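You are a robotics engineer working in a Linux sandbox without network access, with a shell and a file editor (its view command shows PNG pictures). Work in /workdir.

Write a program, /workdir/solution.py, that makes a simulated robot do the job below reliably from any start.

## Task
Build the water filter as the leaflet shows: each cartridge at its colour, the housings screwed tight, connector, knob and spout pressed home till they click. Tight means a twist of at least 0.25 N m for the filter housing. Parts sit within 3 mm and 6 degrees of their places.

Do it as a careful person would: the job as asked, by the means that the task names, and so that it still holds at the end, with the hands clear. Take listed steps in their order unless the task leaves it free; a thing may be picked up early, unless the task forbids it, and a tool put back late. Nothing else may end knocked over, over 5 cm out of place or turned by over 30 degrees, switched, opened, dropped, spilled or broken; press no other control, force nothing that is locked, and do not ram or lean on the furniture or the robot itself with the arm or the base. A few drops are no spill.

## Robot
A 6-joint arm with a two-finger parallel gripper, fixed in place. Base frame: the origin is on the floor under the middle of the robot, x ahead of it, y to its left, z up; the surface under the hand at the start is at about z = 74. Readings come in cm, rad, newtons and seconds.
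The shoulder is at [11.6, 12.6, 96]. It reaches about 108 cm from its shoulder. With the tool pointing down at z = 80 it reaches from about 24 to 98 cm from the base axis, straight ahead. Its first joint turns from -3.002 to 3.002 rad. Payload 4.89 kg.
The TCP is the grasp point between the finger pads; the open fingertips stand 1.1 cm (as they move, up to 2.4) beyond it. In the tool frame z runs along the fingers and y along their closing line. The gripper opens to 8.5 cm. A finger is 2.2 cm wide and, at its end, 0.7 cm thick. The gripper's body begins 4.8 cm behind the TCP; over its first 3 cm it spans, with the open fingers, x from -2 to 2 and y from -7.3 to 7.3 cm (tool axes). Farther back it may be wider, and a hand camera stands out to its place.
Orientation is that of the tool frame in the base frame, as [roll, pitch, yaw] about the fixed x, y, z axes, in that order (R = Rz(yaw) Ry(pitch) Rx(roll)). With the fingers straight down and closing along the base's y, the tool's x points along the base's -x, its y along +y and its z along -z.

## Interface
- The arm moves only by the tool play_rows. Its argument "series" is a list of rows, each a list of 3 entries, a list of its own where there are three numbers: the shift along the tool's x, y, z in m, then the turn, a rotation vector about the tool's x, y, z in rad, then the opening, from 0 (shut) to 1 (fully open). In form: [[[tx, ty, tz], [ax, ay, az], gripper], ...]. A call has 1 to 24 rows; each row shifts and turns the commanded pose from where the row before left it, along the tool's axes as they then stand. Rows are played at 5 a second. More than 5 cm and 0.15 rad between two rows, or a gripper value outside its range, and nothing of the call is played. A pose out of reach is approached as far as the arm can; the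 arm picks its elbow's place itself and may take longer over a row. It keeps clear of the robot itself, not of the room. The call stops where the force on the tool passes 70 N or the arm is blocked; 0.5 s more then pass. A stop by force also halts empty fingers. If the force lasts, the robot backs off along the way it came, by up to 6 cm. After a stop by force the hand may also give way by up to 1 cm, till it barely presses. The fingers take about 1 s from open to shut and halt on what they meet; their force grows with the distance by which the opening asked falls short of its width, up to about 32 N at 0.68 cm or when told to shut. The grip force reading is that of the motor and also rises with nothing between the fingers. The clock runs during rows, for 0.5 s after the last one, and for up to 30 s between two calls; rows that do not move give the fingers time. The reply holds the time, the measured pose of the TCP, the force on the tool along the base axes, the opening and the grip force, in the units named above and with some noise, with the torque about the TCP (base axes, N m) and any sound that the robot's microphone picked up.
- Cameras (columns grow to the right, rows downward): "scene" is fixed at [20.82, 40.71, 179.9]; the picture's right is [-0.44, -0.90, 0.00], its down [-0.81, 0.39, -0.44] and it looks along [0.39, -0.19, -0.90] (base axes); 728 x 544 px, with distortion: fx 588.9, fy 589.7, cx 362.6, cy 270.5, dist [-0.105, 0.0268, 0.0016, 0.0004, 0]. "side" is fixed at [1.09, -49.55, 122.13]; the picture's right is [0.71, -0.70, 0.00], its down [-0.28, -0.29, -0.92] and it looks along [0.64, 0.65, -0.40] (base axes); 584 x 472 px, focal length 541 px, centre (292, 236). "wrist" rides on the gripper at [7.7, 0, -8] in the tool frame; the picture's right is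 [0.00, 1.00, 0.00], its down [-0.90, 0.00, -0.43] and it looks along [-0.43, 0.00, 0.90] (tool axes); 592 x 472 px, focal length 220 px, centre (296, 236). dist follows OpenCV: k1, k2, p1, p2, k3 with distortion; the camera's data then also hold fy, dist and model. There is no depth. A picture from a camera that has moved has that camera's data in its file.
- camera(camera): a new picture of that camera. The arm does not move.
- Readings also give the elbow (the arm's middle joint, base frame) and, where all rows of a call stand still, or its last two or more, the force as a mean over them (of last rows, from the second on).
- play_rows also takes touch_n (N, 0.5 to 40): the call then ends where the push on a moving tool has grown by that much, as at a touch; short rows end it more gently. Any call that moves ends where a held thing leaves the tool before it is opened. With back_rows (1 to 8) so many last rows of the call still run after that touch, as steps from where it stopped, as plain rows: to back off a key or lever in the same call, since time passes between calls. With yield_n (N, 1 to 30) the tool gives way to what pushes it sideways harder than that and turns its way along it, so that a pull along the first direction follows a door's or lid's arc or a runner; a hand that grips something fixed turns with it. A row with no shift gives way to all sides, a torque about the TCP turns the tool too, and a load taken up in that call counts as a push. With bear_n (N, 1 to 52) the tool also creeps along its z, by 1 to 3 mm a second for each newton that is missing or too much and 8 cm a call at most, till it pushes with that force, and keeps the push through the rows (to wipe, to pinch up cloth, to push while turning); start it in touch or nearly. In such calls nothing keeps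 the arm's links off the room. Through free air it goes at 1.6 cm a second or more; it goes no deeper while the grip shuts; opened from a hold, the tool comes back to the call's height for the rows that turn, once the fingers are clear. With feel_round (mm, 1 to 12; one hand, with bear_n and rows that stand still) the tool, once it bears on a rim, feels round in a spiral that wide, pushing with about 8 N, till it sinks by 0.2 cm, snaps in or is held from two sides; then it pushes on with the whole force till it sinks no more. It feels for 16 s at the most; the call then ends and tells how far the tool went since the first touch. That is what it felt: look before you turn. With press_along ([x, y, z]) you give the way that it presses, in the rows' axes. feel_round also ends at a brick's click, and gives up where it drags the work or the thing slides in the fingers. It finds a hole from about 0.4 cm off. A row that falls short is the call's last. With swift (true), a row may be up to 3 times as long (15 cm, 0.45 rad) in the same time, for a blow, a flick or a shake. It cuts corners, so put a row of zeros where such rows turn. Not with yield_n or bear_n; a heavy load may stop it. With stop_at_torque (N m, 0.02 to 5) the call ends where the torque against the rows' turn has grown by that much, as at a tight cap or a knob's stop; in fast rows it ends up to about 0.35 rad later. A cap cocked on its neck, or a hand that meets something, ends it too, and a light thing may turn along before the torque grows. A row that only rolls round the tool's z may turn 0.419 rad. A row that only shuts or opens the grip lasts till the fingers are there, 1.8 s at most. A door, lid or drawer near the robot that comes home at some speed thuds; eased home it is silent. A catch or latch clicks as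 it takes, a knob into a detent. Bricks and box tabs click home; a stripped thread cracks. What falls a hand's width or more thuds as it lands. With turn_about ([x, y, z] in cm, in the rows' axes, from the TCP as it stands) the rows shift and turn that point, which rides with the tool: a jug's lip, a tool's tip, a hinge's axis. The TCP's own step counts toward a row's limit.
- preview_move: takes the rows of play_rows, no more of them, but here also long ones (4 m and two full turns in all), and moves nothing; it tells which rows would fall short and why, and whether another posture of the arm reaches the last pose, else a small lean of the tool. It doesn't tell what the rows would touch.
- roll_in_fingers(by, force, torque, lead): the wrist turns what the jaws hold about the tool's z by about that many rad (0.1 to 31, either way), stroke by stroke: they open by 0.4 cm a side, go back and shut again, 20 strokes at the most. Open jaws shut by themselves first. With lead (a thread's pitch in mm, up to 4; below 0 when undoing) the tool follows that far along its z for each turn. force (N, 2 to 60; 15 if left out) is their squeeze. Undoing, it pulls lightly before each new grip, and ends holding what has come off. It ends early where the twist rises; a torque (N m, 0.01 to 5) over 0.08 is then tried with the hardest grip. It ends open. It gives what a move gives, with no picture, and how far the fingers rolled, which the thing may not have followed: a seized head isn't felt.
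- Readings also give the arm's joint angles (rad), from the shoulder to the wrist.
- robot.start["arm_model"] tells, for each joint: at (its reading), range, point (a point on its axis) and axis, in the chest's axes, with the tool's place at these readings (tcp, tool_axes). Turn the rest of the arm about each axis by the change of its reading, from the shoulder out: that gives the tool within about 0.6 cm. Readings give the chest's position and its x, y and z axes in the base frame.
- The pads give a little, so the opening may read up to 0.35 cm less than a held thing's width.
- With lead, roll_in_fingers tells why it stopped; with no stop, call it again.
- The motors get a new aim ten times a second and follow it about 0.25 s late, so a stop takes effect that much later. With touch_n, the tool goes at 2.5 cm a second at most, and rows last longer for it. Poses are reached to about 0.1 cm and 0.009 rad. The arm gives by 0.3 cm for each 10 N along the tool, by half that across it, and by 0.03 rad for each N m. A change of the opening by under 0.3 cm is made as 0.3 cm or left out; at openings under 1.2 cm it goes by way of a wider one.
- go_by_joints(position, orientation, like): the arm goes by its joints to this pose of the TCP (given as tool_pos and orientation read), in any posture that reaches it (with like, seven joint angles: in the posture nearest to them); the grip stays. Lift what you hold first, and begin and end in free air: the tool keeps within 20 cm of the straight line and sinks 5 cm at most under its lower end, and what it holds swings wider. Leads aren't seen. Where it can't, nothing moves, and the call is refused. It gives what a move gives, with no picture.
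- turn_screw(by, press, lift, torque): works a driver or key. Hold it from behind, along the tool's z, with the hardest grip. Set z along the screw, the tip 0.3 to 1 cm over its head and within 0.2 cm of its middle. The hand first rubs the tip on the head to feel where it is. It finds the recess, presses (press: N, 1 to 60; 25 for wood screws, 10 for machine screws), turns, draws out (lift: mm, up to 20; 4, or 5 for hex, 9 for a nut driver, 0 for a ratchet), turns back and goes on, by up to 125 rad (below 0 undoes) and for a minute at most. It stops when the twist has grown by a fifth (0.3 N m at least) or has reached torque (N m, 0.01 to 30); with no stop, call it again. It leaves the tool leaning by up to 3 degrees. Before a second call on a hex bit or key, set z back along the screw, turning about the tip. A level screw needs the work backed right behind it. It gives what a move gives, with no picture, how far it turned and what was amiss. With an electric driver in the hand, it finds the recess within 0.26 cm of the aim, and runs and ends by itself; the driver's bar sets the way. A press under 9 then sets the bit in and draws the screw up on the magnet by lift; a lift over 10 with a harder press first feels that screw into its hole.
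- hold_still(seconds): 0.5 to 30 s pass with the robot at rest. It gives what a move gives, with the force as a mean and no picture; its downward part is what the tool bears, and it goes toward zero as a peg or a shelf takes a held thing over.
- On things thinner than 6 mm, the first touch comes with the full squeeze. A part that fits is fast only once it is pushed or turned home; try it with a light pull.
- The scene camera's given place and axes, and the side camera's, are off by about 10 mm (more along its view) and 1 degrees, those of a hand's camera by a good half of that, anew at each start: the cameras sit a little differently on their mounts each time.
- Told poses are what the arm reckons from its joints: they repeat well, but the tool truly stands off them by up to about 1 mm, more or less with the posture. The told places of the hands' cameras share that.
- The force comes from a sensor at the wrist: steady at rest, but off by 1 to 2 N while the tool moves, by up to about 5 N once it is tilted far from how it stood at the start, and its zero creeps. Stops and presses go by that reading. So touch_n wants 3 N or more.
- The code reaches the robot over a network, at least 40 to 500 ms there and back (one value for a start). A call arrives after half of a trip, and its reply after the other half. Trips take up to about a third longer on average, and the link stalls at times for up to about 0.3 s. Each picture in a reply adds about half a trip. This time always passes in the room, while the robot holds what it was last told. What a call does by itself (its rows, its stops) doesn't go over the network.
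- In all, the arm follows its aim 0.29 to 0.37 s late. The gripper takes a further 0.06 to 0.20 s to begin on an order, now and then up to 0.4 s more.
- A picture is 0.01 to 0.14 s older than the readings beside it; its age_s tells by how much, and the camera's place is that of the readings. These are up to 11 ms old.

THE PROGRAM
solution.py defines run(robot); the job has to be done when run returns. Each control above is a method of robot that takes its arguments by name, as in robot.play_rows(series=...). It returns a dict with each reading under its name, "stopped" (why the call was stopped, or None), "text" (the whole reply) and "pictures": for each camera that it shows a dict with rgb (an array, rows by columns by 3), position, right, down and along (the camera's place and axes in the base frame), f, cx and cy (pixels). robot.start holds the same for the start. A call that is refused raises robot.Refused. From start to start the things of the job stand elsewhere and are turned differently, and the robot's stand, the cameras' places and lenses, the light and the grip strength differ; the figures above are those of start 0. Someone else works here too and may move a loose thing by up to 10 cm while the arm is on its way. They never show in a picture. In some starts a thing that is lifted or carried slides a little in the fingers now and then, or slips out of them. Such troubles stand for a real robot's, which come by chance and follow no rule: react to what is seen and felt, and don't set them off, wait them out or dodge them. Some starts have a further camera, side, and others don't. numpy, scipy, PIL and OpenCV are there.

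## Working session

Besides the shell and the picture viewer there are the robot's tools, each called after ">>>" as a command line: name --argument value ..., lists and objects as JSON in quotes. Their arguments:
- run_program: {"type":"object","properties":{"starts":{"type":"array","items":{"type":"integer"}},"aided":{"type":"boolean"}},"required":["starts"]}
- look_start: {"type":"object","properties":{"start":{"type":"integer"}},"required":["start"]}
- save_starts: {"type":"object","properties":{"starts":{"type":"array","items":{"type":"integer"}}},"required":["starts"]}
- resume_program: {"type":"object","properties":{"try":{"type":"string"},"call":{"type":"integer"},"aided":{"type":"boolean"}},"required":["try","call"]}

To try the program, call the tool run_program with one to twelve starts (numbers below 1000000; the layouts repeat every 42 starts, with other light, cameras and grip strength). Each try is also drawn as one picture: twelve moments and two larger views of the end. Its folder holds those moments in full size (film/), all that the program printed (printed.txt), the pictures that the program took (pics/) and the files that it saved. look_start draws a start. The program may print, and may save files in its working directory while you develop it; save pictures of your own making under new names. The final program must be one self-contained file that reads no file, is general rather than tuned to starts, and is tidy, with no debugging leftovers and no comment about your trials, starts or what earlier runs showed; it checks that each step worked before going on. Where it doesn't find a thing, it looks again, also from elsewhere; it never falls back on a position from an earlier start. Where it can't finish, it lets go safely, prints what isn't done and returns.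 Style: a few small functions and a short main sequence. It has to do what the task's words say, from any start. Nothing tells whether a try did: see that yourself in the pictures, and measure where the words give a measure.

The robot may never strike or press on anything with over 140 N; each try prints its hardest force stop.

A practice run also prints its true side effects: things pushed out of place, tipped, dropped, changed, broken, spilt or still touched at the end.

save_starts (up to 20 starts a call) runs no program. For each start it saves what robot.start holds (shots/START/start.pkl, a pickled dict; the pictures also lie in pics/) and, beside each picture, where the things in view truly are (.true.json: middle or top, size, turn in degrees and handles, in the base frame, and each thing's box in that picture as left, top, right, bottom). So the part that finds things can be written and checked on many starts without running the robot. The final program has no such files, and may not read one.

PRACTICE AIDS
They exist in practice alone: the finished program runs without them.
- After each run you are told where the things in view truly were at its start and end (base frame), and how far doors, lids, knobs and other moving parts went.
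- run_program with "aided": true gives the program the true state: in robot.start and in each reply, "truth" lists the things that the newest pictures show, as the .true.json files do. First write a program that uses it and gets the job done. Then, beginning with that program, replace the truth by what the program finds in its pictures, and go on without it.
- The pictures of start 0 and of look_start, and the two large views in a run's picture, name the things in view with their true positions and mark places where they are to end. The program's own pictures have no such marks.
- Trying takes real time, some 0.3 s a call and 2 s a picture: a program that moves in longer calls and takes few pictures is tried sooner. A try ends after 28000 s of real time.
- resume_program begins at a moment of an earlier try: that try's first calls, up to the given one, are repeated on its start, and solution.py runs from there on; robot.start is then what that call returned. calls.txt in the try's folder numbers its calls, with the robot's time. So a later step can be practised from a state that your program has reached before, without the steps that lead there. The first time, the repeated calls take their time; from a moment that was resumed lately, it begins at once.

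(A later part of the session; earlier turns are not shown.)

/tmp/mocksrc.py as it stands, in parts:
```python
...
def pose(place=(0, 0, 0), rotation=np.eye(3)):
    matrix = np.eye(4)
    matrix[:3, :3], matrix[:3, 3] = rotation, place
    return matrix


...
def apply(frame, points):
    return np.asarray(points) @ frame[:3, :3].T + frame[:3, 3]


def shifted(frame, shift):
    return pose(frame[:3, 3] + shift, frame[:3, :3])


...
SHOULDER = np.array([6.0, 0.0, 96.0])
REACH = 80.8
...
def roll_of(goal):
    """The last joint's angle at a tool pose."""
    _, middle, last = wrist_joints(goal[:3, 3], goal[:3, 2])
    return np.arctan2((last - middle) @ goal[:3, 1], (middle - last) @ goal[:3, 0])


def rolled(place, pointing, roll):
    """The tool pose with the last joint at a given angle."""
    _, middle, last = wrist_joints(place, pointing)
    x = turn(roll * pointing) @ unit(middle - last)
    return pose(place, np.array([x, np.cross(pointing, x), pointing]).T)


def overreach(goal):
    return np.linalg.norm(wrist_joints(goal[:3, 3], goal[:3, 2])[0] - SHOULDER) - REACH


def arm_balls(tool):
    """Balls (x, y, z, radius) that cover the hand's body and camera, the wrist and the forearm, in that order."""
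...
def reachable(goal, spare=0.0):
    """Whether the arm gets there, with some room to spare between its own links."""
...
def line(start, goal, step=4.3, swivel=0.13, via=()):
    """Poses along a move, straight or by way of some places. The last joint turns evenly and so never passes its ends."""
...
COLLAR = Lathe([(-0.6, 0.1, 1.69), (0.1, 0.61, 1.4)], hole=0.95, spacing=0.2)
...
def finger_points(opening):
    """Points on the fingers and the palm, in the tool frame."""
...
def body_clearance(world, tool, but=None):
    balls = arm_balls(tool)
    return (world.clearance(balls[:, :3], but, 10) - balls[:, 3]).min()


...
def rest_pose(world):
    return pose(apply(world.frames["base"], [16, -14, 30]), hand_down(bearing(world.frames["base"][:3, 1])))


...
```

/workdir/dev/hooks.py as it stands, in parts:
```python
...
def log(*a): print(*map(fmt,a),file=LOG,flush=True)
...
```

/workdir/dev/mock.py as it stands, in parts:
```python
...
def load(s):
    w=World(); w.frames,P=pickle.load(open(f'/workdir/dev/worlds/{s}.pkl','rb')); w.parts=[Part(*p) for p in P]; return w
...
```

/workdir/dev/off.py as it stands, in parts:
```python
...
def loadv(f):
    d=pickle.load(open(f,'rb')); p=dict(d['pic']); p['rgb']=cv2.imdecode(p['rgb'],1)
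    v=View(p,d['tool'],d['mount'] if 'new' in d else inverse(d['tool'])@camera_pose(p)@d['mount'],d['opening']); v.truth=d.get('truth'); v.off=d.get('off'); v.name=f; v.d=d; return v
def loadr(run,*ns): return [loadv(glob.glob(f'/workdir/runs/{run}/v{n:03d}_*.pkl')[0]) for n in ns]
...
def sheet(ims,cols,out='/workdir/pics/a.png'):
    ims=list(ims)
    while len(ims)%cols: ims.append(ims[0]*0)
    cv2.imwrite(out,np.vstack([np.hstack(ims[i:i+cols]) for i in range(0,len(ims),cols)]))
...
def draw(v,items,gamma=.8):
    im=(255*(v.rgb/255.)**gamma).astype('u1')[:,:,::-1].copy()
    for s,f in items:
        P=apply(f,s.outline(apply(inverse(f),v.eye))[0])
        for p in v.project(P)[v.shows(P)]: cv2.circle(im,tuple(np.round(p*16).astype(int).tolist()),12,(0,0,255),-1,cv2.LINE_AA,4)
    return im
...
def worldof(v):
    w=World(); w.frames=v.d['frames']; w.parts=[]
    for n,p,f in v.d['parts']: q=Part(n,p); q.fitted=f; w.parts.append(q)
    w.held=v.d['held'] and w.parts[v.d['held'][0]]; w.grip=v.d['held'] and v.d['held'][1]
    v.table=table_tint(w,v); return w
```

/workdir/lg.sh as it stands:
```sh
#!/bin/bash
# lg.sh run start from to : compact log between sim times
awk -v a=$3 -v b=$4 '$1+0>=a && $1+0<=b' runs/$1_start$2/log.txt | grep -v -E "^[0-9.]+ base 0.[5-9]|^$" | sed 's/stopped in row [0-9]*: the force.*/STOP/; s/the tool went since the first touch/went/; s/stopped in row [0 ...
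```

```bash
cd /workdir/dev; cat > m100.py <<'EOF'
from off import *
fs=sorted(glob.glob('../runs/027_start157/v1*.pkl'))
print([os.path.basename(f) for f in fs])
v=loadv(fs[-1]); w=worldof(v); B=w.frames['base']
for f in fs[-8:]:
    d=pickle.load(open(f,'rb')); T=d['tool']; print(os.path.basename(f),T[:3,3],'pointing',T[:3,2],'roll',roll_of(T).round(2),reachable(T),overreach(T).round(1))
print({k:f[:3,3] for k,f in w.frames.items()}); print([(p.name,p.place) for p in w.parts if not p.fitted])
EOF
python3 m100.py; tail -12 ../runs/027_start157/err.txt; grep -n "stock" ../runs/027_start157/log.txt | cut -c1-330; cat ../runs/02[0-7]_start*/log.txt | awk '/ SITS /{n=($4=="NOT")?"NOT "$5:$4; s=($4=="NOT")?$6:$5; if (s=="cartridge") s=($4=="NOT")?$7:$6; if (s<0.62 && $4!="NOT") print n, s, $0}' | sort | cut -c1-150 | head -60
```

```text
['v100_fit_part.pkl', 'v101_inspect.pkl', 'v102_inspect.pkl', 'v103_search_near.pkl', 'v104_search_near.pkl', 'v105_search_near.pkl', 'v106_search_near.pkl']
v100_fit_part.pkl [59.43 30.92 85.96] pointing [ 0.747 -0.276 -0.604] roll 0.66 True -38.7
v101_inspect.pkl [ 27.6  -27.21  88.05] pointing [-0.001 -0.001 -1.   ] roll -0.19 True -53.4
v102_inspect.pkl [ 14.98 -33.3   87.92] pointing [ 0.001  0.003 -1.   ] roll -0.59 True -53.6
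v103_search_near.pkl [ 27.11 -21.84  95.99] pointing [ 0.003 -0.002 -1.   ] roll -0.14 True -51.2
v104_search_near.pkl [ 31.59 -30.8   95.97] pointing [-0.006  0.    -1.   ] roll -0.11 True -43.9
v105_search_near.pkl [ 15.36 -38.67  95.99] pointing [ 0.004 -0.    -1.   ] roll -0.56 True -44.2
v106_search_near.pkl [ 11.   -29.76  95.95] pointing [-0.001 -0.005 -1.   ] roll -0.75 True -51.4
{'base': array([59.282, 13.778, 73.954]), 'seal board': array([61.025, 46.504, 73.894]), 'spout board': array([ 61.077, -19.559,  73.903]), 'leaflet': array([75.955, 14.712, 74.106]), 'basket': array([ 61.591, -45.085,  73.825]), 'wall': array([67.59 , 79.067, 73.964])}
[('spout', array([ 59.638, -27.429,  74.906]))]
866.5 recover 1 False [0.00 0.00 0.00] [0.00 -0.00 0.00] [ 0. -0.  0.]
867.7 recover 1 False [0.00 0.00 0.00] [-0.01 -0.00 0.00] [ 0. -0.  0.]
868.7 recover 1 False [0.00 0.00 0.00] [0.01 -0.00 0.00] [-0.  0.  0.]
869.9 recover 1 False [0.00 0.00 0.00] [0.00 -0.00 0.00] [-0.  0.  0.]
870.9 recover 1 False [0.00 0.00 0.00] [0.00 -0.00 0.00] [-0.  0.  0.]
871.9 recover 1 False [0.00 0.00 0.00] [0.00 -0.00 0.00] [-0.  0.  0.]
873.1 recover 1 False [0.00 0.00 0.00] [0.00 -0.00 0.00] [-0.  0.  0.]
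874.1 recover 1 False [0.00 0.00 0.00] [0.00 -0.00 0.00] [-0.  0.  0.]
875.1 recover 1 False [0.00 0.00 0.00] [0.00 -0.00 0.00] [-0.  0.  0.]
876.3 recover 1 False [0.00 0.00 0.00] [0.00 -0.00 0.00] [-0.  0.  0.]
877.3 recover 1 False [0.00 0.00 0.00] [-0.01 -0.00 0.00] [-0.  0.  0.]
878.3 recover 1 False [0.00 0.00 0.00] [-0.00 -0.00 0.00] [-0.  0.  0.]
4:40.40 stock [8.12 -0.28 -8.01] ['base', 'seal board', 'spout board', 'leaflet', 'basket', 'wall'] hous0.71 hous0.71 hous0.68 sedi0.73 carb0.85 mine0.78 cap0.88 cap0.87 cap0.86 seal0.92 seal0.88 seal0.86 knob0.78 conn0.90 coll0.50 spou0.61
cap 0.46 457.70 #75 SITS cap 0.46 [0.09 0.01 0.18] deg 2.05 err[-0.05 0.03 -0.08] t0/0
cap 0.61 392.50 #60 SITS cap 0.61 [-0.07 0.06 0.01] deg 0.30 
carbon 0.56 292.40 #48 SITS carbon cartridge 0.56 [-0.01 0.01 -0.05] deg 1.18 
collar 0.48 1258.30 #164 SITS collar 0.48 [-0.01 -0.01 -0.11] deg 1.09 
collar 0.51 454.90 #79 SITS collar 0.51 [0.02 0.05 -0.08] deg 1.84 err[-0.03 -0.01 -0.10] t0/0
collar 0.54 1246.80 #153 SITS collar 0.54 [-0.04 -0.00 -0.06] deg 1.12 
collar 0.56 1125.80 #139 SITS collar 0.56 [-0.01 0.06 0.05] deg 1.13 err[-0.05 -0.07 -0.07] t0/0
collar 0.56 1161.20 #129 SITS collar 0.56 [-0.01 0.06 0.05] deg 1.00 
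collar 0.56 1395.00 #171 SITS collar 0.56 [-0.02 0.01 -0.07] deg 1.59 
collar 0.56 571.30 #87 SITS collar 0.56 [0.08 0.04 -0.01] deg 1.28 err[-0.05 -0.00 -0.15] t0/0
collar 0.59 462.70 #90 SITS collar 0.59 [-0.03 0.03 0.00] deg 1.24 err[0.06 -0.04 -0.06] t0/0
collar 0.59 473.00 #72 SITS collar 0.59 [-0.04 -0.02 -0.02] deg 1.78 err[0.05 0.17 0.03] t0/0
collar 0.60 1106.90 #129 SITS collar 0.60 [-0.03 0.04 0.02] deg 1.14 err[0.02 -0.02 -0.06] t0/0
collar 0.60 1232.20 #140 SITS collar 0.60 [0.02 0.06 0.16] deg 0.21 
collar 0.60 568.20 #89 SITS collar 0.60 [0.04 0.00 -0.02] deg 1.65 err[0.03 -0.02 -0.06] t0/0
mineral 0.59 418.30 #75 SITS mineral cartridge 0.59 [0.04 -0.03 0.12] deg 0.67 err[0.02 -0.04 -0.03] t0/0
mineral 0.60 374.80 #62 SITS mineral cartridge 0.60 [0.02 -0.00 0.20] deg 0.58 err[-0.08 -0.05 -0.07] t0/0
seal 0.31 286.20 #51 SITS seal 0.31 [-0.02 0.01 0.03] deg 0.37 err[-0.11 -0.03 -1.10] t0/17
seal 0.31 295.80 #53 SITS seal 0.31 [0.01 -0.02 0.10] deg 1.48 
seal 0.32 138.60 #31 SITS seal 0.32 [-0.00 -0.04 0.22] deg 1.78 err[0.14 0.07 -1.06] t0/13
seal 0.33 258.70 #42 SITS seal 0.33 [0.01 0.06 -0.04] deg 1.14 err[-0.16 1.03 -1.25] t0/25
seal 0.35 182.20 #42 SITS seal 0.35 [0.00 0.01 0.27] deg 2.14 err[0.14 0.01 -0.97] t0/13
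seal 0.35 261.50 #59 SITS seal 0.35 [-0.02 -0.00 0.20] deg 0.69 err[0.16 0.01 -0.98] t0/13
seal 0.38 332.90 #60 SITS seal 0.38 [-0.10 0.05 0.07] deg 0.83 err[-0.14 -0.03 -0.97] t0/18
seal 0.41 527.50 #88 SITS seal 0.41 [-0.09 0.05 0.05] deg 1.15 err[-0.16 -0.09 -0.94] t0/18
seal 0.41 527.50 #88 SITS seal 0.41 [0.11 0.07 0.01] deg 0.41 err[-0.14 -0.08 0.07] t0/0
seal 0.45 142.30 #29 SITS seal 0.45 [0.02 0.13 0.19] deg 0.55 err[-0.05 0.02 -0.93] t0/15
seal 0.47 181.50 #35 SITS seal 0.47 [0.04 -0.02 0.08] deg 0.71 err[0.00 0.04 0.00] t0/0
seal 0.47 252.00 #45 SITS seal 0.47 [0.03 0.03 -0.05] deg 0.38 err[-0.08 -0.03 0.03] t0/0
seal 0.47 332.90 #60 SITS seal 0.47 [0.06 0.03 0.01] deg 0.17 err[-0.12 -0.04 0.05] t0/0
seal 0.48 527.50 #88 SITS seal 0.48 [0.01 0.01 0.03] deg 0.05 err[-0.09 0.02 0.05] t0/0
seal 0.49 426.10 #69 SITS seal 0.49 [-0.02 0.00 -0.03] deg 0.63 err[0.04 -0.02 -0.08] t0/0
seal 0.50 332.20 #59 SITS seal 0.50 [0.02 0.08 0.01] deg 0.46 err[-0.02 -0.02 -0.02] t0/0
seal 0.50 598.00 #98 SITS seal 0.50 [0.14 0.03 0.12] deg 1.03 err[-0.06 0.11 -1.01] t0/22
seal 0.50 658.60 #112 SITS seal 0.50 [0.05 0.05 0.02] deg 2.17 err[-0.09 -0.01 0.06] t0/0
seal 0.51 215.70 #38 SITS seal 0.51 [-0.11 0.09 -0.00] deg 0.41 err[0.05 -0.03 0.13] t0/0
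seal 0.51 262.90 #53 SITS seal 0.51 [-0.03 0.04 0.01] deg 0.85 err[0.08 -0.02 0.10] t0/0
seal 0.51 838.20 #137 SITS seal 0.51 [0.10 0.06 0.06] deg 1.04 err[-0.10 0.01 0.05] t0/0
seal 0.52 269.50 #47 SITS seal 0.52 [-0.03 0.03 0.04] deg 1.65 err[-0.00 -0.05 -0.12] t0/0
seal 0.52 409.50 #72 SITS seal 0.52 [-0.03 0.02 0.08] deg 1.12 err[0.09 0.02 0.03] t0/0
seal 0.53 552.10 #81 SITS seal 0.53 [0.03 0.08 -0.10] deg 0.86 err[0.03 -0.04 0.14] t0/0
seal 0.54 307.20 #56 SITS seal 0.54 [-0.06 0.05 0.05] deg 1.51 err[0.07 -0.06 -0.17] t0/0
seal 0.54 364.80 #66 SITS seal 0.54 [0.09 0.04 -0.02] deg 0.51 err[-0.04 -0.05 -0.17] t0/0
seal 0.54 422.10 #74 SITS seal 0.54 [0.01 0.00 0.17] deg 1.27 err[0.08 -0.04 -0.18] t0/0
seal 0.54 658.60 #112 SITS seal 0.54 [0.02 0.02 0.06] deg 1.43 err[0.03 0.00 0.05] t0/0
seal 0.54 929.10 #138 SITS seal 0.54 [0.01 -0.01 0.16] deg 0.31 err[-0.02 0.12 -0.19] t0/0
seal 0.55 147.90 #29 SITS seal 0.55 [0.01 -0.01 0.03] deg 0.22 
seal 0.55 662.50 #92 SITS seal 0.55 [-0.06 0.06 0.02] deg 0.88 err[0.04 -0.01 0.07] t0/0
seal 0.56 662.50 #92 SITS seal 0.56 [0.05 0.00 0.13] deg 1.16 err[-0.06 0.08 0.08] t0/0
seal 0.56 751.30 #107 SITS seal 0.56 [0.07 0.02 0.08] deg 1.58 err[-0.12 0.10 0.08] t0/0
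seal 0.57 315.50 #59 SITS seal 0.57 [0.04 0.02 0.07] deg 0.69 err[-0.04 -0.16 0.11] t0/0
seal 0.57 332.20 #59 SITS seal 0.57 [0.02 0.04 0.02] deg 0.92 err[-0.09 -0.04 -0.03] t0/0
seal 0.57 365.30 #59 SITS seal 0.57 [0.06 0.01 0.04] deg 0.95 err[-0.16 0.09 0.12] t0/0
seal 0.57 422.10 #74 SITS seal 0.57 [0.02 0.01 0.19] deg 0.97 err[-0.03 0.09 -0.21] t0/0
seal 0.57 588.70 #103 SITS seal 0.57 [-0.02 0.05 -0.10] deg 0.17 err[-0.02 0.01 0.04] t0/0
seal 0.58 181.50 #35 SITS seal 0.58 [0.06 0.01 0.03] deg 0.93 err[-0.05 -0.09 0.00] t0/0
seal 0.58 283.30 #53 SITS seal 0.58 [-0.03 0.02 -0.10] deg 1.29 err[-0.05 0.06 -0.04] t0/0
seal 0.58 365.30 #59 SITS seal 0.58 [-0.02 0.04 0.01] deg 0.34 err[-0.05 0.00 0.13] t0/0
seal 0.58 821.90 #125 SITS seal 0.58 [-0.06 0.09 0.05] deg 0.78 err[0.02 -0.04 -0.19] t0/0
seal 0.59 426.10 #69 SITS seal 0.59 [-0.01 0.02 -0.05] deg 1.13 err[-0.04 -0.06 -0.06] t0/0
```

```bash
cd /workdir/dev; cat > m101.py <<'EOF'
import glob,re,os
rows=[]
for f in sorted(glob.glob('../runs/02[0-7]_start*/log.txt')):
    for l in open(f):
        m=re.match(r'([\d.]+) #(\d+) SITS (NOT )?seal ([\d.]+) .*?(?:err\[(.*)\] t(\d+)/(\d+))?\s*$',l)
        if m:
            run=f.split('/')[2]; n=int(m.group(2)); tag=os.path.basename(glob.glob(f'../runs/{run}/v{n:03d}_*')[0])[5:-4]
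            tilt=m.group(7) and int(m.group(7)); tilt=tilt and min(tilt,180-tilt)
            rows.append((run,n,tag,not m.group(3),float(m.group(4)),tilt,m.group(5)))
import collections,numpy as np
for tag in set(r[2] for r in rows):
    good=[r[4] for r in rows if r[2]==tag and r[5] is not None and r[5]<5]
    print(tag,len(good),np.percentile(good,[0,5,25,50,75]).round(2) if good else '')
for r in rows:
    if r[3] and (r[5] and r[5]>=5 or r[5] is None and r[4]<0.6) or not r[3] and r[5] is not None and r[5]<5: print(r)
print(sum(1 for r in rows if not r[3]),'NOT')
import pickle; pickle.dump(rows,open('/tmp/sits.pkl','wb'))
EOF
python3 m101.py; ./../lg.sh 2>/dev/null; cd ..; grep -n "seal" runs/022_start20*/log.txt runs/022_start21*/log.txt | grep -E "SITS (NOT )?seal 0\.[0-5]" | cut -c1-120
```

```text
refind_base 168 [0.41 0.51 0.61 0.68 0.75]
fit_part 138 [0.57 0.68 0.77 0.82 0.86]
audit 1 [0.75 0.75 0.75 0.75 0.75]
('020_start79', 75, 'fit_part', True, 0.76, 22, '0.06 0.17 -1.08')
('020_start79', 98, 'audit', True, 0.5, 22, '-0.06 0.11 -1.01')
('020_start81', 31, 'fit_part', True, 0.32, 13, '0.14 0.07 -1.06')
('020_start81', 42, 'audit', True, 0.35, 13, '0.14 0.01 -0.97')
('020_start81', 59, 'audit', True, 0.35, 13, '0.16 0.01 -0.98')
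('020_start86', 29, 'fit_part', True, 0.45, 15, '-0.05 0.02 -0.93')
('021_start98', 51, 'fit_part', True, 0.31, 17, '-0.11 -0.03 -1.10')
('021_start98', 60, 'refind_base', True, 0.38, 18, '-0.14 -0.03 -0.97')
('021_start98', 88, 'refind_base', True, 0.41, 18, '-0.16 -0.09 -0.94')
('022_start204', 53, 'refind_base', True, 0.31, None, None)
('022_start211', 29, 'refind_base', True, 0.55, None, None)
('027_start155', 42, 'fit_part', True, 0.33, 25, '-0.16 1.03 -1.25')
14 NOT
runs/022_start204/log.txt:80:295.80 #53 SITS seal 0.31 [0.01 -0.02 0.10] deg 1.48 
runs/022_start206/log.txt:14:98.80 #20 SITS NOT seal 0.36 [0.05 0.06 0.03] deg 0.86 
runs/022_start206/log.txt:15:104.00 #22 SITS NOT seal 0.49 [0.06 0.08 0.49] deg 5.43 
runs/022_start211/log.txt:27:147.90 #29 SITS seal 0.55 [0.01 -0.01 0.03] deg 0.22 
runs/022_start211/log.txt:38:184.40 #35 SITS NOT seal 0.41 [0.02 0.22 0.08] deg 2.02 
runs/022_start211/log.txt:39:188.80 #37 SITS NOT seal 0.36 [-0.08 0.13 0.40] deg 5.61 
```

```bash
cd /workdir/dev; cat > m102.py <<'EOF'
from off import *
v=loadv('../runs/027_start157/v106_search_near.pkl'); w=worldof(v); B=w.frames['base']
start=shifted(v.tool,0*Z); start[2,3]=104
goal=rest_pose(w); pts=finger_points(3.3)[::2]
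front=apply(B,[0,-8,0]); middle=rolled([*front[:2],104],-Z,(roll_of(start)+roll_of(goal))/2)
for g in (goal,middle):
    for t in line(start,g,3.0,0.25)[:9]:
        balls=arm_balls(t)
        print(t[:3,3].round(0),reachable(t),round(overreach(t)+REACH,1),round((np.hypot(*(balls[:-7]-[*SHOULDER,0])[:,:2].T)-balls[:-7,3]).min(),1),round(body_clearance(w,t),1))
V=loadr('027_start157',101,102)
sheet([cv2.resize(draw(u,[(COLLAR,pose(apply(B,[43.92,-35.81,1.69])))]),None,fx=.8,fy=.8) for u in V],2)
EOF
python3 m102.py; cd ..; cat runs/02[0-7]_start*/log.txt | grep "inspect seal True" | awk '{gsub(/[\[\]]/," "); if ($9>2.8 && $9<3.25 && $8>-1 && $8<1) print $6}' | sort -n | tr '\n' ' '; grep -h -B1 "SITS.* seal" runs/020_start79/log.txt | sed -n 1,30p | cut -c1-130
```

```text
[ 13. -28. 104.] False 35.6 9.8 4.5
[ 15. -26. 104.] False 35.0 8.4 4.5
[ 18. -24. 104.] False 34.6 7.3 4.5
[ 20. -22. 104.] False 34.3 6.6 4.5
[ 22. -20. 104.] False 34.2 6.2 4.5
[ 24. -18. 104.] False 34.2 6.2 4.5
[ 26. -16. 104.] False 34.3 6.6 4.5
[ 28. -14. 104.] False 34.6 7.3 4.5
[ 31. -12. 104.] False 35.0 8.4 4.5
[ 13. -28. 104.] False 35.5 9.5 4.5
[ 15. -26. 104.] False 34.8 7.8 4.5
[ 17. -23. 104.] False 34.3 6.4 4.5
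[ 19. -21. 104.] False 33.9 5.3 4.5
[ 21. -19. 104.] False 33.7 4.5 4.5
[ 23. -17. 104.] False 33.6 4.1 4.5
[ 24. -15. 104.] False 33.6 4.1 4.5
[ 26. -13. 104.] False 33.7 4.5 4.5
[ 28. -11. 104.] False 33.9 5.3 4.5
0.45 0.49 0.50 0.59 0.59 0.65 0.66 0.67 0.67 0.68 0.68 0.70 0.70 0.70 0.70 0.71 0.71 0.72 0.72 0.76 0.77 0.77 0.77 0.78 0.78 0.79 0.80 0.81 0.81 0.81 0.81 0.82 0.82 0.82 0.83 0.83 0.84 0.84 0.84 0.86 0.86 0.87 0.87 0.89     105.80 drop_seal touch=3 at [-9.09 -0.10 7.04] F [-0.90 0.40 0.80] Tz 0.02 w 0.68 stopped in row 4: the force 
109.00 #20 SITS seal 0.85 [-0.07 0.06 -0.10] deg 0.27 err[-0.02 0.12 -0.10] t0/0
--
152.70 base 0.84 [-0.05 -0.06 0.08] -0.09
152.70 #29 SITS seal 0.62 [-0.02 0.01 -0.10] deg 0.63 err[-0.07 0.07 -0.01] t0/0
--
    186.60 drop_seal touch=3 at [-4.77 -0.01 6.98] F [0.30 -0.50 1.30] Tz 0.00 w 0.65 stopped in row 4: the force 
190.00 #35 SITS seal 0.83 [-0.07 0.06 -0.12] deg 0.46 err[0.13 0.05 -0.11] t0/0
--
230.30 base 0.83 [-0.08 -0.04 0.06] -0.06
230.30 #44 SITS seal 0.62 [0.01 0.04 0.04] deg 1.01 err[-0.11 0.08 -0.03] t0/0
230.30 #44 SITS seal 0.63 [-0.00 0.03 0.03] deg 0.65 err[0.05 0.01 -0.05] t0/0
--
283.30 base 0.85 [0.06 -0.01 -0.01] 0.03
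283.30 #53 SITS seal 0.58 [-0.03 0.02 -0.10] deg 1.29 err[-0.05 0.06 -0.04] t0/0
283.30 #53 SITS seal 0.63 [-0.04 0.02 -0.01] deg 1.51 err[0.11 -0.01 -0.06] t0/0
--
    465.20 drop_seal touch=3 at [2.73 0.79 7.14] F [0.00 0.40 0.50] Tz 0.04 w 0.49 stopped in row 5: the force 
468.40 #75 SITS seal 0.76 [0.05 0.05 0.10] deg 0.31 err[0.06 0.17 -1.08] t0/22
--
593.10 #96 SITS carbon cartridge 0.79 [0.02 -0.01 -0.11] deg 1.21 err[-0.13 -0.02 0.05] t0/0
593.10 #96 SITS NOT seal 0.62 [-0.06 0.01 0.45] deg 0.36 err[-0.12 0.12 -0.56] t0/22
598.00 #98 SITS seal 0.50 [0.14 0.03 0.12] deg 1.03 err[-0.06 0.11 -1.01] t0/22
```

View /workdir/pics/a.png

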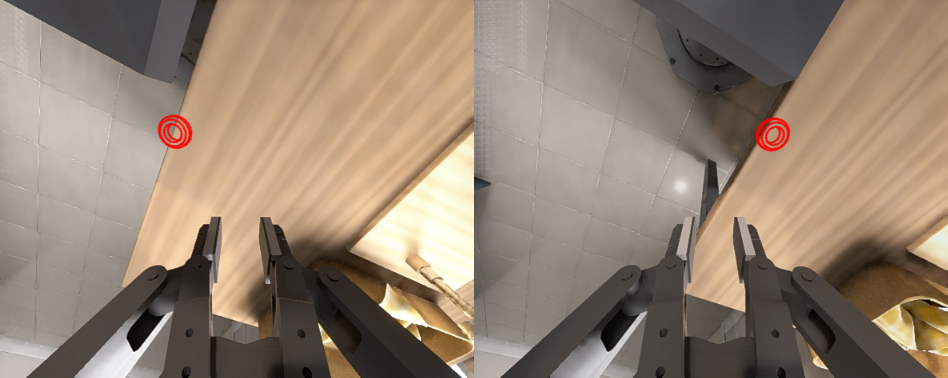

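```bash
cd /workdir; ./lg.sh 027 226 1300 2100 150 | grep -v -E "nudgeplan|^[0-9.]+ (nudge|recover)$" | awk 'NR<22 || NR>60' | head -90; grep -h -E "SETBACK" runs/027_start{151,154,156}/log.txt | cut -c1-100
```

```text
1304.50 #159 found spout 0.54 [27.94 6.14 1.72] err[-0.12 0.16 -0.00] t91/92
1304.50 missing [] cpu 262
1304.50 audit
1304.50 refind_base
1345.50 #163 inspect spout True 0.53 [28.00 6.19 1.60] moved [0.01 -0.05 -0.04] err[-0.14 0.15 0.01] t91/92
1345.50 grasp 3 s cost 32.65 slant -90.00 lean 7.53 gap 1.50 seats False roll 2.17
1362.10 picked w 1.12 f 34.20 [0.01 0.00 -0.01]
    1364.30 draw_out touch=10 at [33.16 -3.01 6.34] F [0.20 -0.60 -1.20] Tz 0.00 w 0.00 stopped in row 7: the held thing left the tool; the commanded 
1364.30 SETBACK draw_out the spout slipped out of the fingers
1368.10 search_near
1380.30 #168 found spout 0.56 [27.85 6.22 1.74] err[-0.11 0.08 -0.03] t91/92
1380.30 missing [] cpu 313
1380.30 audit
1380.30 refind_base
1422.10 #172 inspect spout True 0.52 [28.05 6.19 1.44] moved [0.01 -0.16 -0.33] err[-0.08 0.06 -0.06] t89/92
1422.10 grasp 3 s cost 32.63 slant -90.00 lean 8.30 gap 1.50 seats False roll 2.12
1438.80 picked w 1.16 f 34.10 [0.03 0.00 -0.05]
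1441.10 set_down
1449.20 #174 inhand 0.61 0.62 [0.02 0.03 -0.20] deg 1.27 err[0.05 -0.00 -0.14] t91/92
    1454.60 set_down touch=3 at [-10.20 -21.66 3.03] F [0.30 -0.20 0.40] Tz 0.00 w 1.12 STOP
1462.50 #176 inspect spout True 0.59 [-2.17 -28.43 0.69] moved [-0.02 0.09 0.03] err[0.04 -0.05 -0.05] t90/91
1666.20 #202 inhand 0.45 0.53 [0.02 0.02 -0.05] deg 0.62 err[0.05 -0.08 -0.12] t91/91
    1671.40 set_down touch=3 at [-10.17 -21.53 2.66] F [1.30 0.30 1.00] Tz 0.01 w 1.16 STOP
1679.10 #204 inspect spout True 0.57 [-2.07 -28.34 0.71] moved [-0.00 0.03 0.04] err[0.10 0.02 -0.02] t90/91
1679.10 grasp 4 s cost 30.12 slant -90.00 lean 0.00 gap 1.50 seats False roll -0.26
1693.00 picked w 1.16 f 33.90 [0.08 0.00 -0.08]
1695.30 set_down
1696.70 #206 inhand 0.55 0.57 [0.02 0.04 0.12] deg 0.80 err[0.09 -0.08 -0.13] t89/91
    1701.90 set_down touch=3 at [-10.27 -21.55 2.64] F [-0.20 -1.40 -0.40] Tz 0.00 w 1.16 STOP
1705.20 SETBACK fetch the spout could not be taken the right way up
1713.10 #208 inspect spout True 0.60 [-2.12 -28.34 0.70] moved [0.02 0.07 -0.06] err[0.03 0.01 -0.03] t90/91
1713.10 grasp 4 s cost 30.63 slant -90.00 lean 0.01 gap 1.50 seats False roll -0.26
    1725.60 pick touch=4 at [-10.23 -21.61 2.40] F [0.00 -0.50 0.70] Tz 0.01 w 2.58 STOP
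1727.70 picked w 1.16 f 33.90 [-0.01 0.00 -0.19]
1730.10 set_down
1731.50 #210 inhand 0.52 0.54 [0.01 0.03 0.13] deg 0.40 err[0.05 0.00 -0.21] t90/91
    1736.80 set_down touch=3 at [-10.18 -21.63 2.46] F [0.10 -0.60 1.40] Tz 0.02 w 1.16 STOP
1744.40 #212 inspect spout True 0.62 [-2.06 -28.45 0.70] moved [-0.06 -0.01 0.12] err[0.12 -0.09 -0.03] t90/91
1744.40 grasp 4 s cost 30.63 slant -90.00 lean 0.01 gap 1.50 seats False roll -0.26
    1757.90 pick touch=4 at [-10.16 -21.67 2.41] F [0.60 -0.80 1.40] Tz 0.01 w 2.72 STOP
1759.70 picked w 1.16 f 33.80 [-0.03 0.00 -0.11]
1762.00 set_down
1763.40 #214 inhand 0.58 0.63 [0.00 0.05 -0.15] deg 0.45 err[0.06 -0.06 -0.08] t90/91
    1768.50 set_down touch=3 at [-10.17 -21.71 2.47] F [0.30 -0.80 0.30] Tz 0.01 w 1.16 STOP
1776.10 #216 inspect spout True 0.58 [-2.07 -28.39 0.70] moved [-0.02 0.04 -0.02] err[0.04 -0.07 -0.03] t90/91
1776.10 grasp 4 s cost 30.63 slant -90.00 lean 0.01 gap 1.50 seats False roll -0.27
    1788.30 pick touch=4 at [-10.26 -21.66 2.40] F [0.40 -0.90 1.20] Tz 0.01 w 2.72 STOP
1790.00 picked w 1.16 f 33.70 [0.02 0.00 -0.13]
1792.30 set_down
1793.70 #218 inhand 0.61 0.63 [0.00 0.05 0.02] deg 0.49 err[0.02 -0.03 -0.11] t90/91
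    1799.00 set_down touch=3 at [-10.23 -21.57 2.46] F [0.30 -0.70 0.70] Tz 0.01 w 1.16 STOP
1806.60 #220 inspect spout True 0.63 [-2.06 -28.34 0.68] moved [-0.08 0.04 -0.00] err[0.05 -0.13 -0.05] t90/91
1806.60 grasp 4 s cost 30.63 slant -90.00 lean 0.03 gap 1.50 seats False roll -0.27
    1818.70 pick touch=4 at [-10.25 -21.59 2.40] F [0.10 -0.40 1.20] Tz 0.02 w 2.72 STOP
1820.20 picked w 1.16 f 34.10 [0.01 0.00 -0.12]
1822.50 set_down
1824.00 #222 inhand 0.61 0.60 [-0.02 0.06 0.10] deg 0.90 err[0.04 -0.01 -0.12] t89/91
    1829.20 set_down touch=3 at [-10.29 -21.64 2.48] F [0.20 -0.60 0.80] Tz 0.01 w 1.16 STOP
1836.80 #224 inspect spout True 0.61 [-2.19 -28.44 0.70] moved [-0.04 0.04 0.04] err[0.10 0.04 -0.03] t90/91
1836.80 grasp 4 s cost 30.63 slant -90.00 lean 0.01 gap 1.50 seats False roll -0.26
    1849.10 pick touch=4 at [-10.28 -21.58 2.40] F [0.20 -1.40 1.20] Tz 0.01 w 2.72 STOP
1850.80 picked w 1.16 f 33.80 [0.02 0.00 -0.13]
1853.10 set_down
1854.50 #226 inhand 0.46 0.58 [0.01 -0.02 0.01] deg 0.34 err[0.07 0.01 -0.17] t90/91
    1859.90 set_down touch=3 at [-10.21 -21.66 2.47] F [-0.40 -1.30 0.60] Tz 0.01 w 1.16 STOP
1867.50 #228 inspect spout True 0.58 [-2.00 -28.45 0.68] moved [-0.08 0.01 -0.01] err[0.08 -0.04 -0.05] t90/91
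1867.50 grasp 4 s cost 30.63 slant -90.00 lean 0.03 gap 1.50 seats False roll -0.27
    1881.00 pick touch=4 at [-10.20 -21.69 2.41] F [-0.10 -0.70 1.50] Tz 0.01 w 2.72 STOP
1882.70 picked w 1.16 f 33.90 [0.02 0.00 -0.11]
1885.00 set_down
1886.40 #230 inhand 0.48 0.50 [0.00 0.01 0.07] deg 0.39 err[0.02 -0.06 -0.15] t90/91
    1891.70 set_down touch=3 at [-10.14 -21.60 2.45] F [0.80 -1.00 1.10] Tz 0.02 w 1.16 STOP
1899.40 #232 inspect spout True 0.58 [-2.07 -28.43 0.69] moved [-0.02 0.06 0.11] err[0.13 -0.05 -0.04] t90/91
1899.40 grasp 4 s cost 30.63 slant -90.00 lean 0.02 gap 1.50 seats False roll -0.26
    1911.80 pick touch=4 at [-10.19 -21.58 2.41] F [0.20 -1.00 1.70] Tz 0.02 w 2.72 STOP
1913.50 picked w 1.16 f 33.60 [0.01 0.00 -0.11]
1915.90 set_down
1917.30 #234 inhand 0.62 0.61 [-0.01 0.06 0.05] deg 0.55 err[0.15 -0.04 -0.07] t90/91
    1922.50 set_down touch=3 at [-10.18 -21.65 2.45] F [0.50 -0.50 1.30] Tz 0.00 w 1.16 STOP
1930.20 #236 inspect spout True 0.61 [-1.99 -28.41 0.68] moved [-0.04 -0.03 0.05] err[0.13 -0.09 -0.05] t90/91
1930.20 grasp 4 s cost 30.63 slant -90.00 lean 0.03 gap 1.50 seats False roll -0.27
    1942.30 pick touch=4 at [-10.09 -21.64 2.41] F [0.80 -0.60 0.80] Tz 0.01 w 2.72 STOP
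1943.80 picked w 1.16 f 33.80 [-0.04 0.00 -0.11]
1946.20 set_down
1947.60 #238 inhand 0.57 0.62 [-0.01 0.06 0.05] deg 0.76 err[0.04 -0.03 -0.19] t90/91
    1952.90 set_down touch=3 at [-10.17 -21.65 2.46] F [0.60 -1.00 0.50] Tz 0.01 w 1.16 STOP
1960.60 #240 inspect spout True 0.58 [-2.09 -28.30 0.68] moved [0.03 0.04 0.06] err[0.01 0.02 -0.05] t90/91
1960.60 grasp 4 s cost 30.63 slant -90.00 lean 0.03 gap 1.50 seats False roll -0.27
    1972.80 pick touch=4 at [-10.16 -21.67 2.41] F [0.00 -0.90 1.10] Tz 0.01 w 2.72 STOP
1974.50 picked w 1.16 f 33.80 [-0.13 0.00 -0.09]
112.10 SETBACK fit_part the seal does not sit right
963.90 SETBACK find_loose the knob was not found
1036.50 SETBACK nudge the knob lies where it can't be gripped
1055.20 SETBACK find_loose the knob was not found
1604.20 SETBACK insert_spout the spout stands loose in its socket
922.00 SETBACK let_go a move was cut short (the arm fell short)
1118.20 SETBACK insert_spout the spout stands loose in its socket
250.70 SETBACK find_loose the carbon cartridge was not found
1084.50 SETBACK pick the connector has something in the way of the fingers
1104.90 SETBACK pick the connector has something in the way of the fingers
1429.10 SETBACK insert_spout the spout stands loose in its socket
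```

View /workdir/runs/027_start226/film.png

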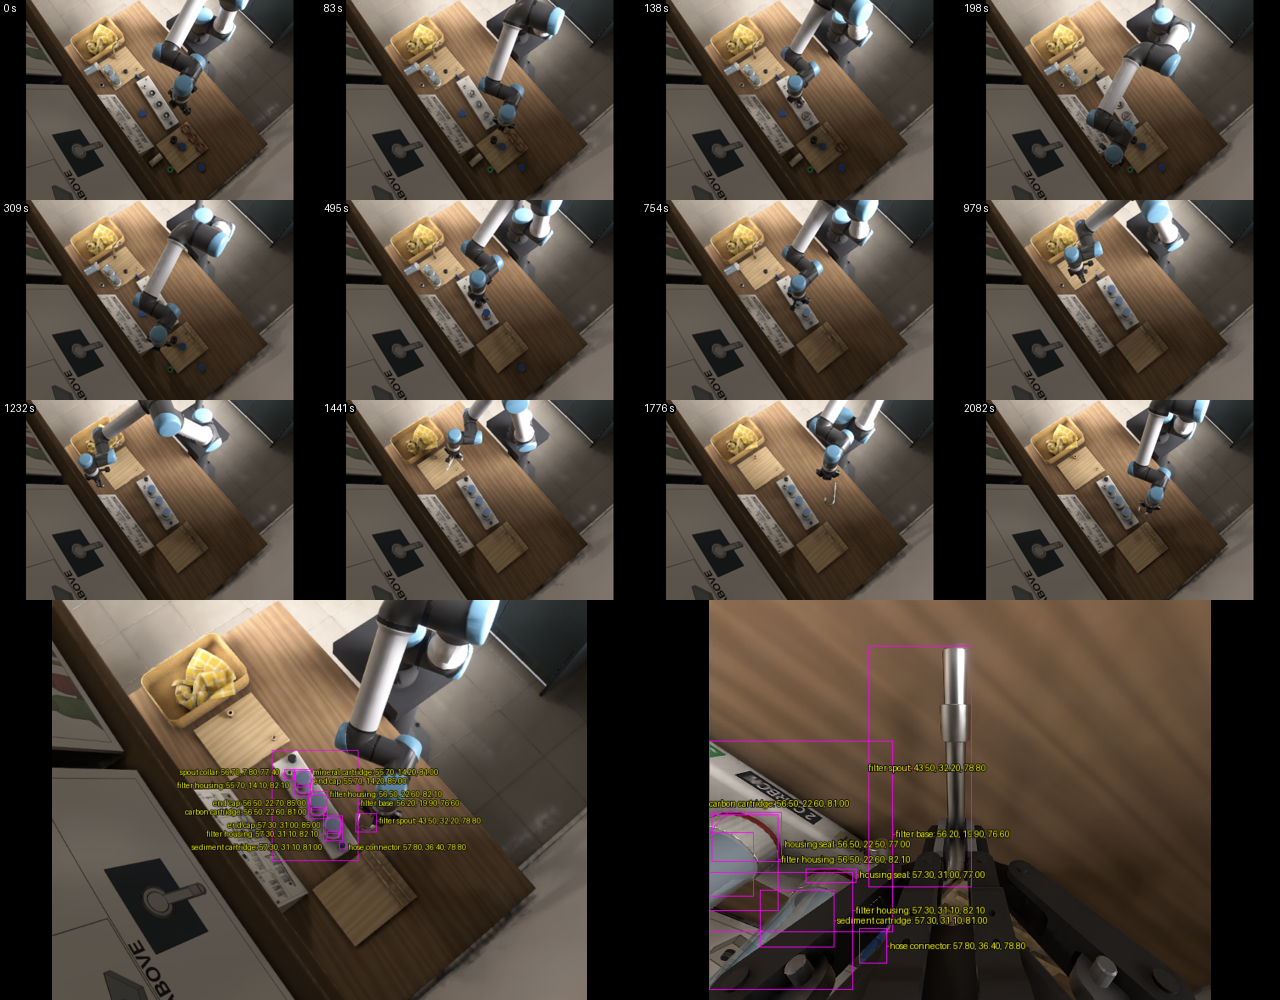

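```bash
cd /workdir; ./lg.sh 027 226 1985 2072 170 | head -40; awk '$1>2022 && $1<2068' runs/027_start226/err.txt; ./lg.sh 027 154 905 935 170; awk '$1>915 && $1<926' runs/027_start154/err.txt
```

```text
1987.30 SETBACK fetch the spout could not be taken the right way up
1987.30 recover
1995.20 #244 inspect spout True 0.61 [-2.07 -28.43 0.69] moved [-0.02 0.04 0.06] err[0.05 0.03 -0.04] t90/91
1995.20 grasp 4 s cost 30.65 slant -89.98 lean 0.01 gap 1.50 seats False roll -0.26
    2008.70 pick touch=4 at [-10.08 -21.58 2.39] F [0.40 -0.30 1.40] Tz 0.02 w 2.72 STOP
2010.40 picked w 1.16 f 33.00 [-0.03 0.00 -0.10]
2012.80 set_down
2014.60 #246 inhand 0.55 0.55 [0.01 0.03 -0.02] deg 0.25 err[0.01 -0.12 -0.07] t90/91
    2019.70 set_down touch=3 at [-10.15 -21.71 2.48] F [0.60 -0.80 0.80] Tz 0.01 w 1.16 STOP
2027.50 #248 inspect spout True 0.63 [-2.14 -28.43 0.68] moved [0.00 0.07 0.05] err[0.05 -0.04 -0.03] t90/91
2027.50 grasp 4 s cost 30.65 slant -89.89 lean 0.01 gap 1.50 seats False roll -0.26
    2036.50 pick at [-10.05 -21.77 7.64] F [0.10 -0.70 0.80] Tz 0.00 w 2.72
2036.50 SETBACK pick a move was cut short (the arm fell short)
2036.50 recover
2044.70 #251 inspect spout True 0.62 [-2.08 -28.42 0.69] moved [0.01 -0.06 0.01] err[0.09 -0.04 -0.03] t90/91
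2044.70 grasp 4 s cost 30.65 slant -89.89 lean 0.00 gap 1.50 seats False roll -0.26
    2056.90 pick touch=4 at [-9.99 -21.72 2.40] F [-0.20 -1.00 1.80] Tz 0.01 w 2.72 STOP
2059.00 picked w 1.16 f 34.00 [-0.18 0.00 -0.20]
2061.30 set_down
    2063.10 set_down at [-9.71 -22.02 6.34] F [0.30 -0.70 -0.80] Tz -0.01 w 1.16
2063.10 SETBACK set_down a move was cut short (the arm fell short)
2063.10 recover
    2064.20 recover at [-9.71 -22.02 6.34] F [0.40 -0.50 -0.80] Tz -0.01 w 1.16
    2065.40 recover at [-9.71 -22.00 9.19] F [0.20 -0.60 -0.80] Tz 0.00 w 1.16
2065.40 put_aside
2065.40 set_down
    2067.70 set_down at [-15.42 -14.70 6.53] F [0.10 -1.10 -0.40] Tz 0.00 w 1.16
2067.70 SETBACK set_down a move was cut short (the arm fell short)
2067.70 recover
    2068.80 recover at [-15.42 -14.71 6.53] F [-0.10 -1.20 -0.20] Tz 0.00 w 1.16
    2069.90 recover at [-15.43 -14.71 9.31] F [0.50 -1.30 -0.60] Tz 0.00 w 1.16
2069.90 put_aside
2069.90 set_down
    2071.70 set_down at [-15.16 -14.41 6.58] F [-0.10 -1.00 0.20] Tz 0.01 w 1.16
2071.70 SETBACK set_down a move was cut short (the arm fell short)
2071.70 recover
2023.1 let_go 5 False [0.01 -0.01 9.00] [-0.03 -0.05 0.04] [0. 0. 0.]
2025.2 inspect 6 False [-9.32 0.68 8.80] [-0.05 0.07 -0.01] [-4. -5. -4.]
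2027.5 inspect 5 False [10.45 -9.39 0.00] [-0.01 0.05 -0.02] [ 1.  1. -4.]
2034.7 pick 7 False [-1.06 8.68 -11.64] [-0.08 -0.02 0.00] [ 4.  3. -2.]
2036.5 pick 2 True [-0.08 -0.07 -1.02] [0.01 -0.01 0.00] [-4.  4.  6.]
2037.6 recover 1 False [0.00 0.00 0.00] [0.01 0.00 0.00] [ 1. -1. -0.]
2039.1 recover 1 False [0.00 0.00 0.00] [0.00 0.00 0.00] [ 1. -1. -0.]
2040.2 recover 1 False [0.00 0.00 3.00] [-0.01 -0.01 -0.10] [-3. -7. -2.]
2042.4 inspect 6 False [-9.26 0.81 9.76] [0.08 -0.12 -0.26] [-0. -0. -2.]
2044.7 inspect 5 False [10.39 -9.26 0.16] [0.07 -0.06 -0.14] [-0.  3. -2.]
2051.6 pick 7 False [-1.12 8.63 -11.59] [0.01 0.03 0.03] [ 1. -1.  3.]
2053.3 pick 2 False [-0.12 -0.10 -1.05] [0.04 -0.03 0.05] [ 1. -2. -1.]
2056.9 pick 13 touch_n True [-0.02 0.02 -5.83] [0.06 -0.04 0.57] [ -1.   2. -10.]
2059.0 pick 1 False [0.00 0.00 0.00] [-0.03 0.02 0.06] [ 1. -1. -0.]
2061.3 draw_out 7 touch_n False [0.00 0.00 2.50] [-0.03 0.02 -0.04] [-1.  1.  0.]
2063.1 set_down 4 True [-0.30 -0.27 1.45] [0.00 -0.01 -0.02] [-3.  2. -2.]
2064.2 recover 1 True [0.00 0.00 0.00] [0.00 0.00 0.00] [-1. -1.  0.]
2065.4 recover 1 True [0.00 0.00 3.00] [0.01 0.00 -0.15] [4. 1. 1.]
2067.7 set_down 6 True [7.81 4.92 -2.77] [0.01 0.07 0.13] [-1.  1.  2.]
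    914.50 insert bear_=25 feel_=3 at [-18.23 0.82 6.20] F [-6.70 2.00 8.00] Tz 0.19 w 1.75 went: [-0.11, -0.07, -0.18]
918.40 SLID insert connector [0.42 -0.01 -0.34] tilt 1 / 4.37 w 1.75 down [-0.82 -0.00 0.57]
    918.40 insert touch=25 at [-18.22 0.79 5.54] F [-8.50 1.30 27.70] Tz 0.07 w 1.75 heard: snap
918.40 inserted short -0.40 [0.04 -0.14]
    922.00 let_go at [-17.94 0.91 10.45] F [-2.20 1.60 0.10] Tz 0.11 w 2.69
922.00 SETBACK let_go a move was cut short (the arm fell short)
922.00 recover
932.40 #121 inspect collar True 0.79 [19.85 -14.49 0.68] moved [0.02 0.01 -0.08] err[0.00 0.07 -0.09] t0/0
932.40 grasp 6 s cost 2.87 slant -0.00 lean 0.00 gap 1.50 seats True roll 0.13
918.4 insert 16 touch_n False [0.00 0.00 -1.44] [-0.01 -0.03 0.78] [-8. -6.  1.]
920.4 let_go 1 False [0.00 0.00 0.00] [-0.02 -0.03 0.78] [-8. -8.  2.]
922.0 let_go 5 True [0.00 0.00 6.00] [0.28 -0.11 -0.78] [8. 2. 2.]
923.0 recover 1 False [0.00 0.00 0.00] [0.00 0.00 -0.01] [0. 0. 0.]
924.2 recover 1 False [0.00 0.00 0.00] [0.00 0.00 -0.00] [0. 0. 0.]
925.1 recover 1 False [0.00 0.00 3.00] [-0.02 -0.01 -0.03] [ 2.  1. -0.]
```

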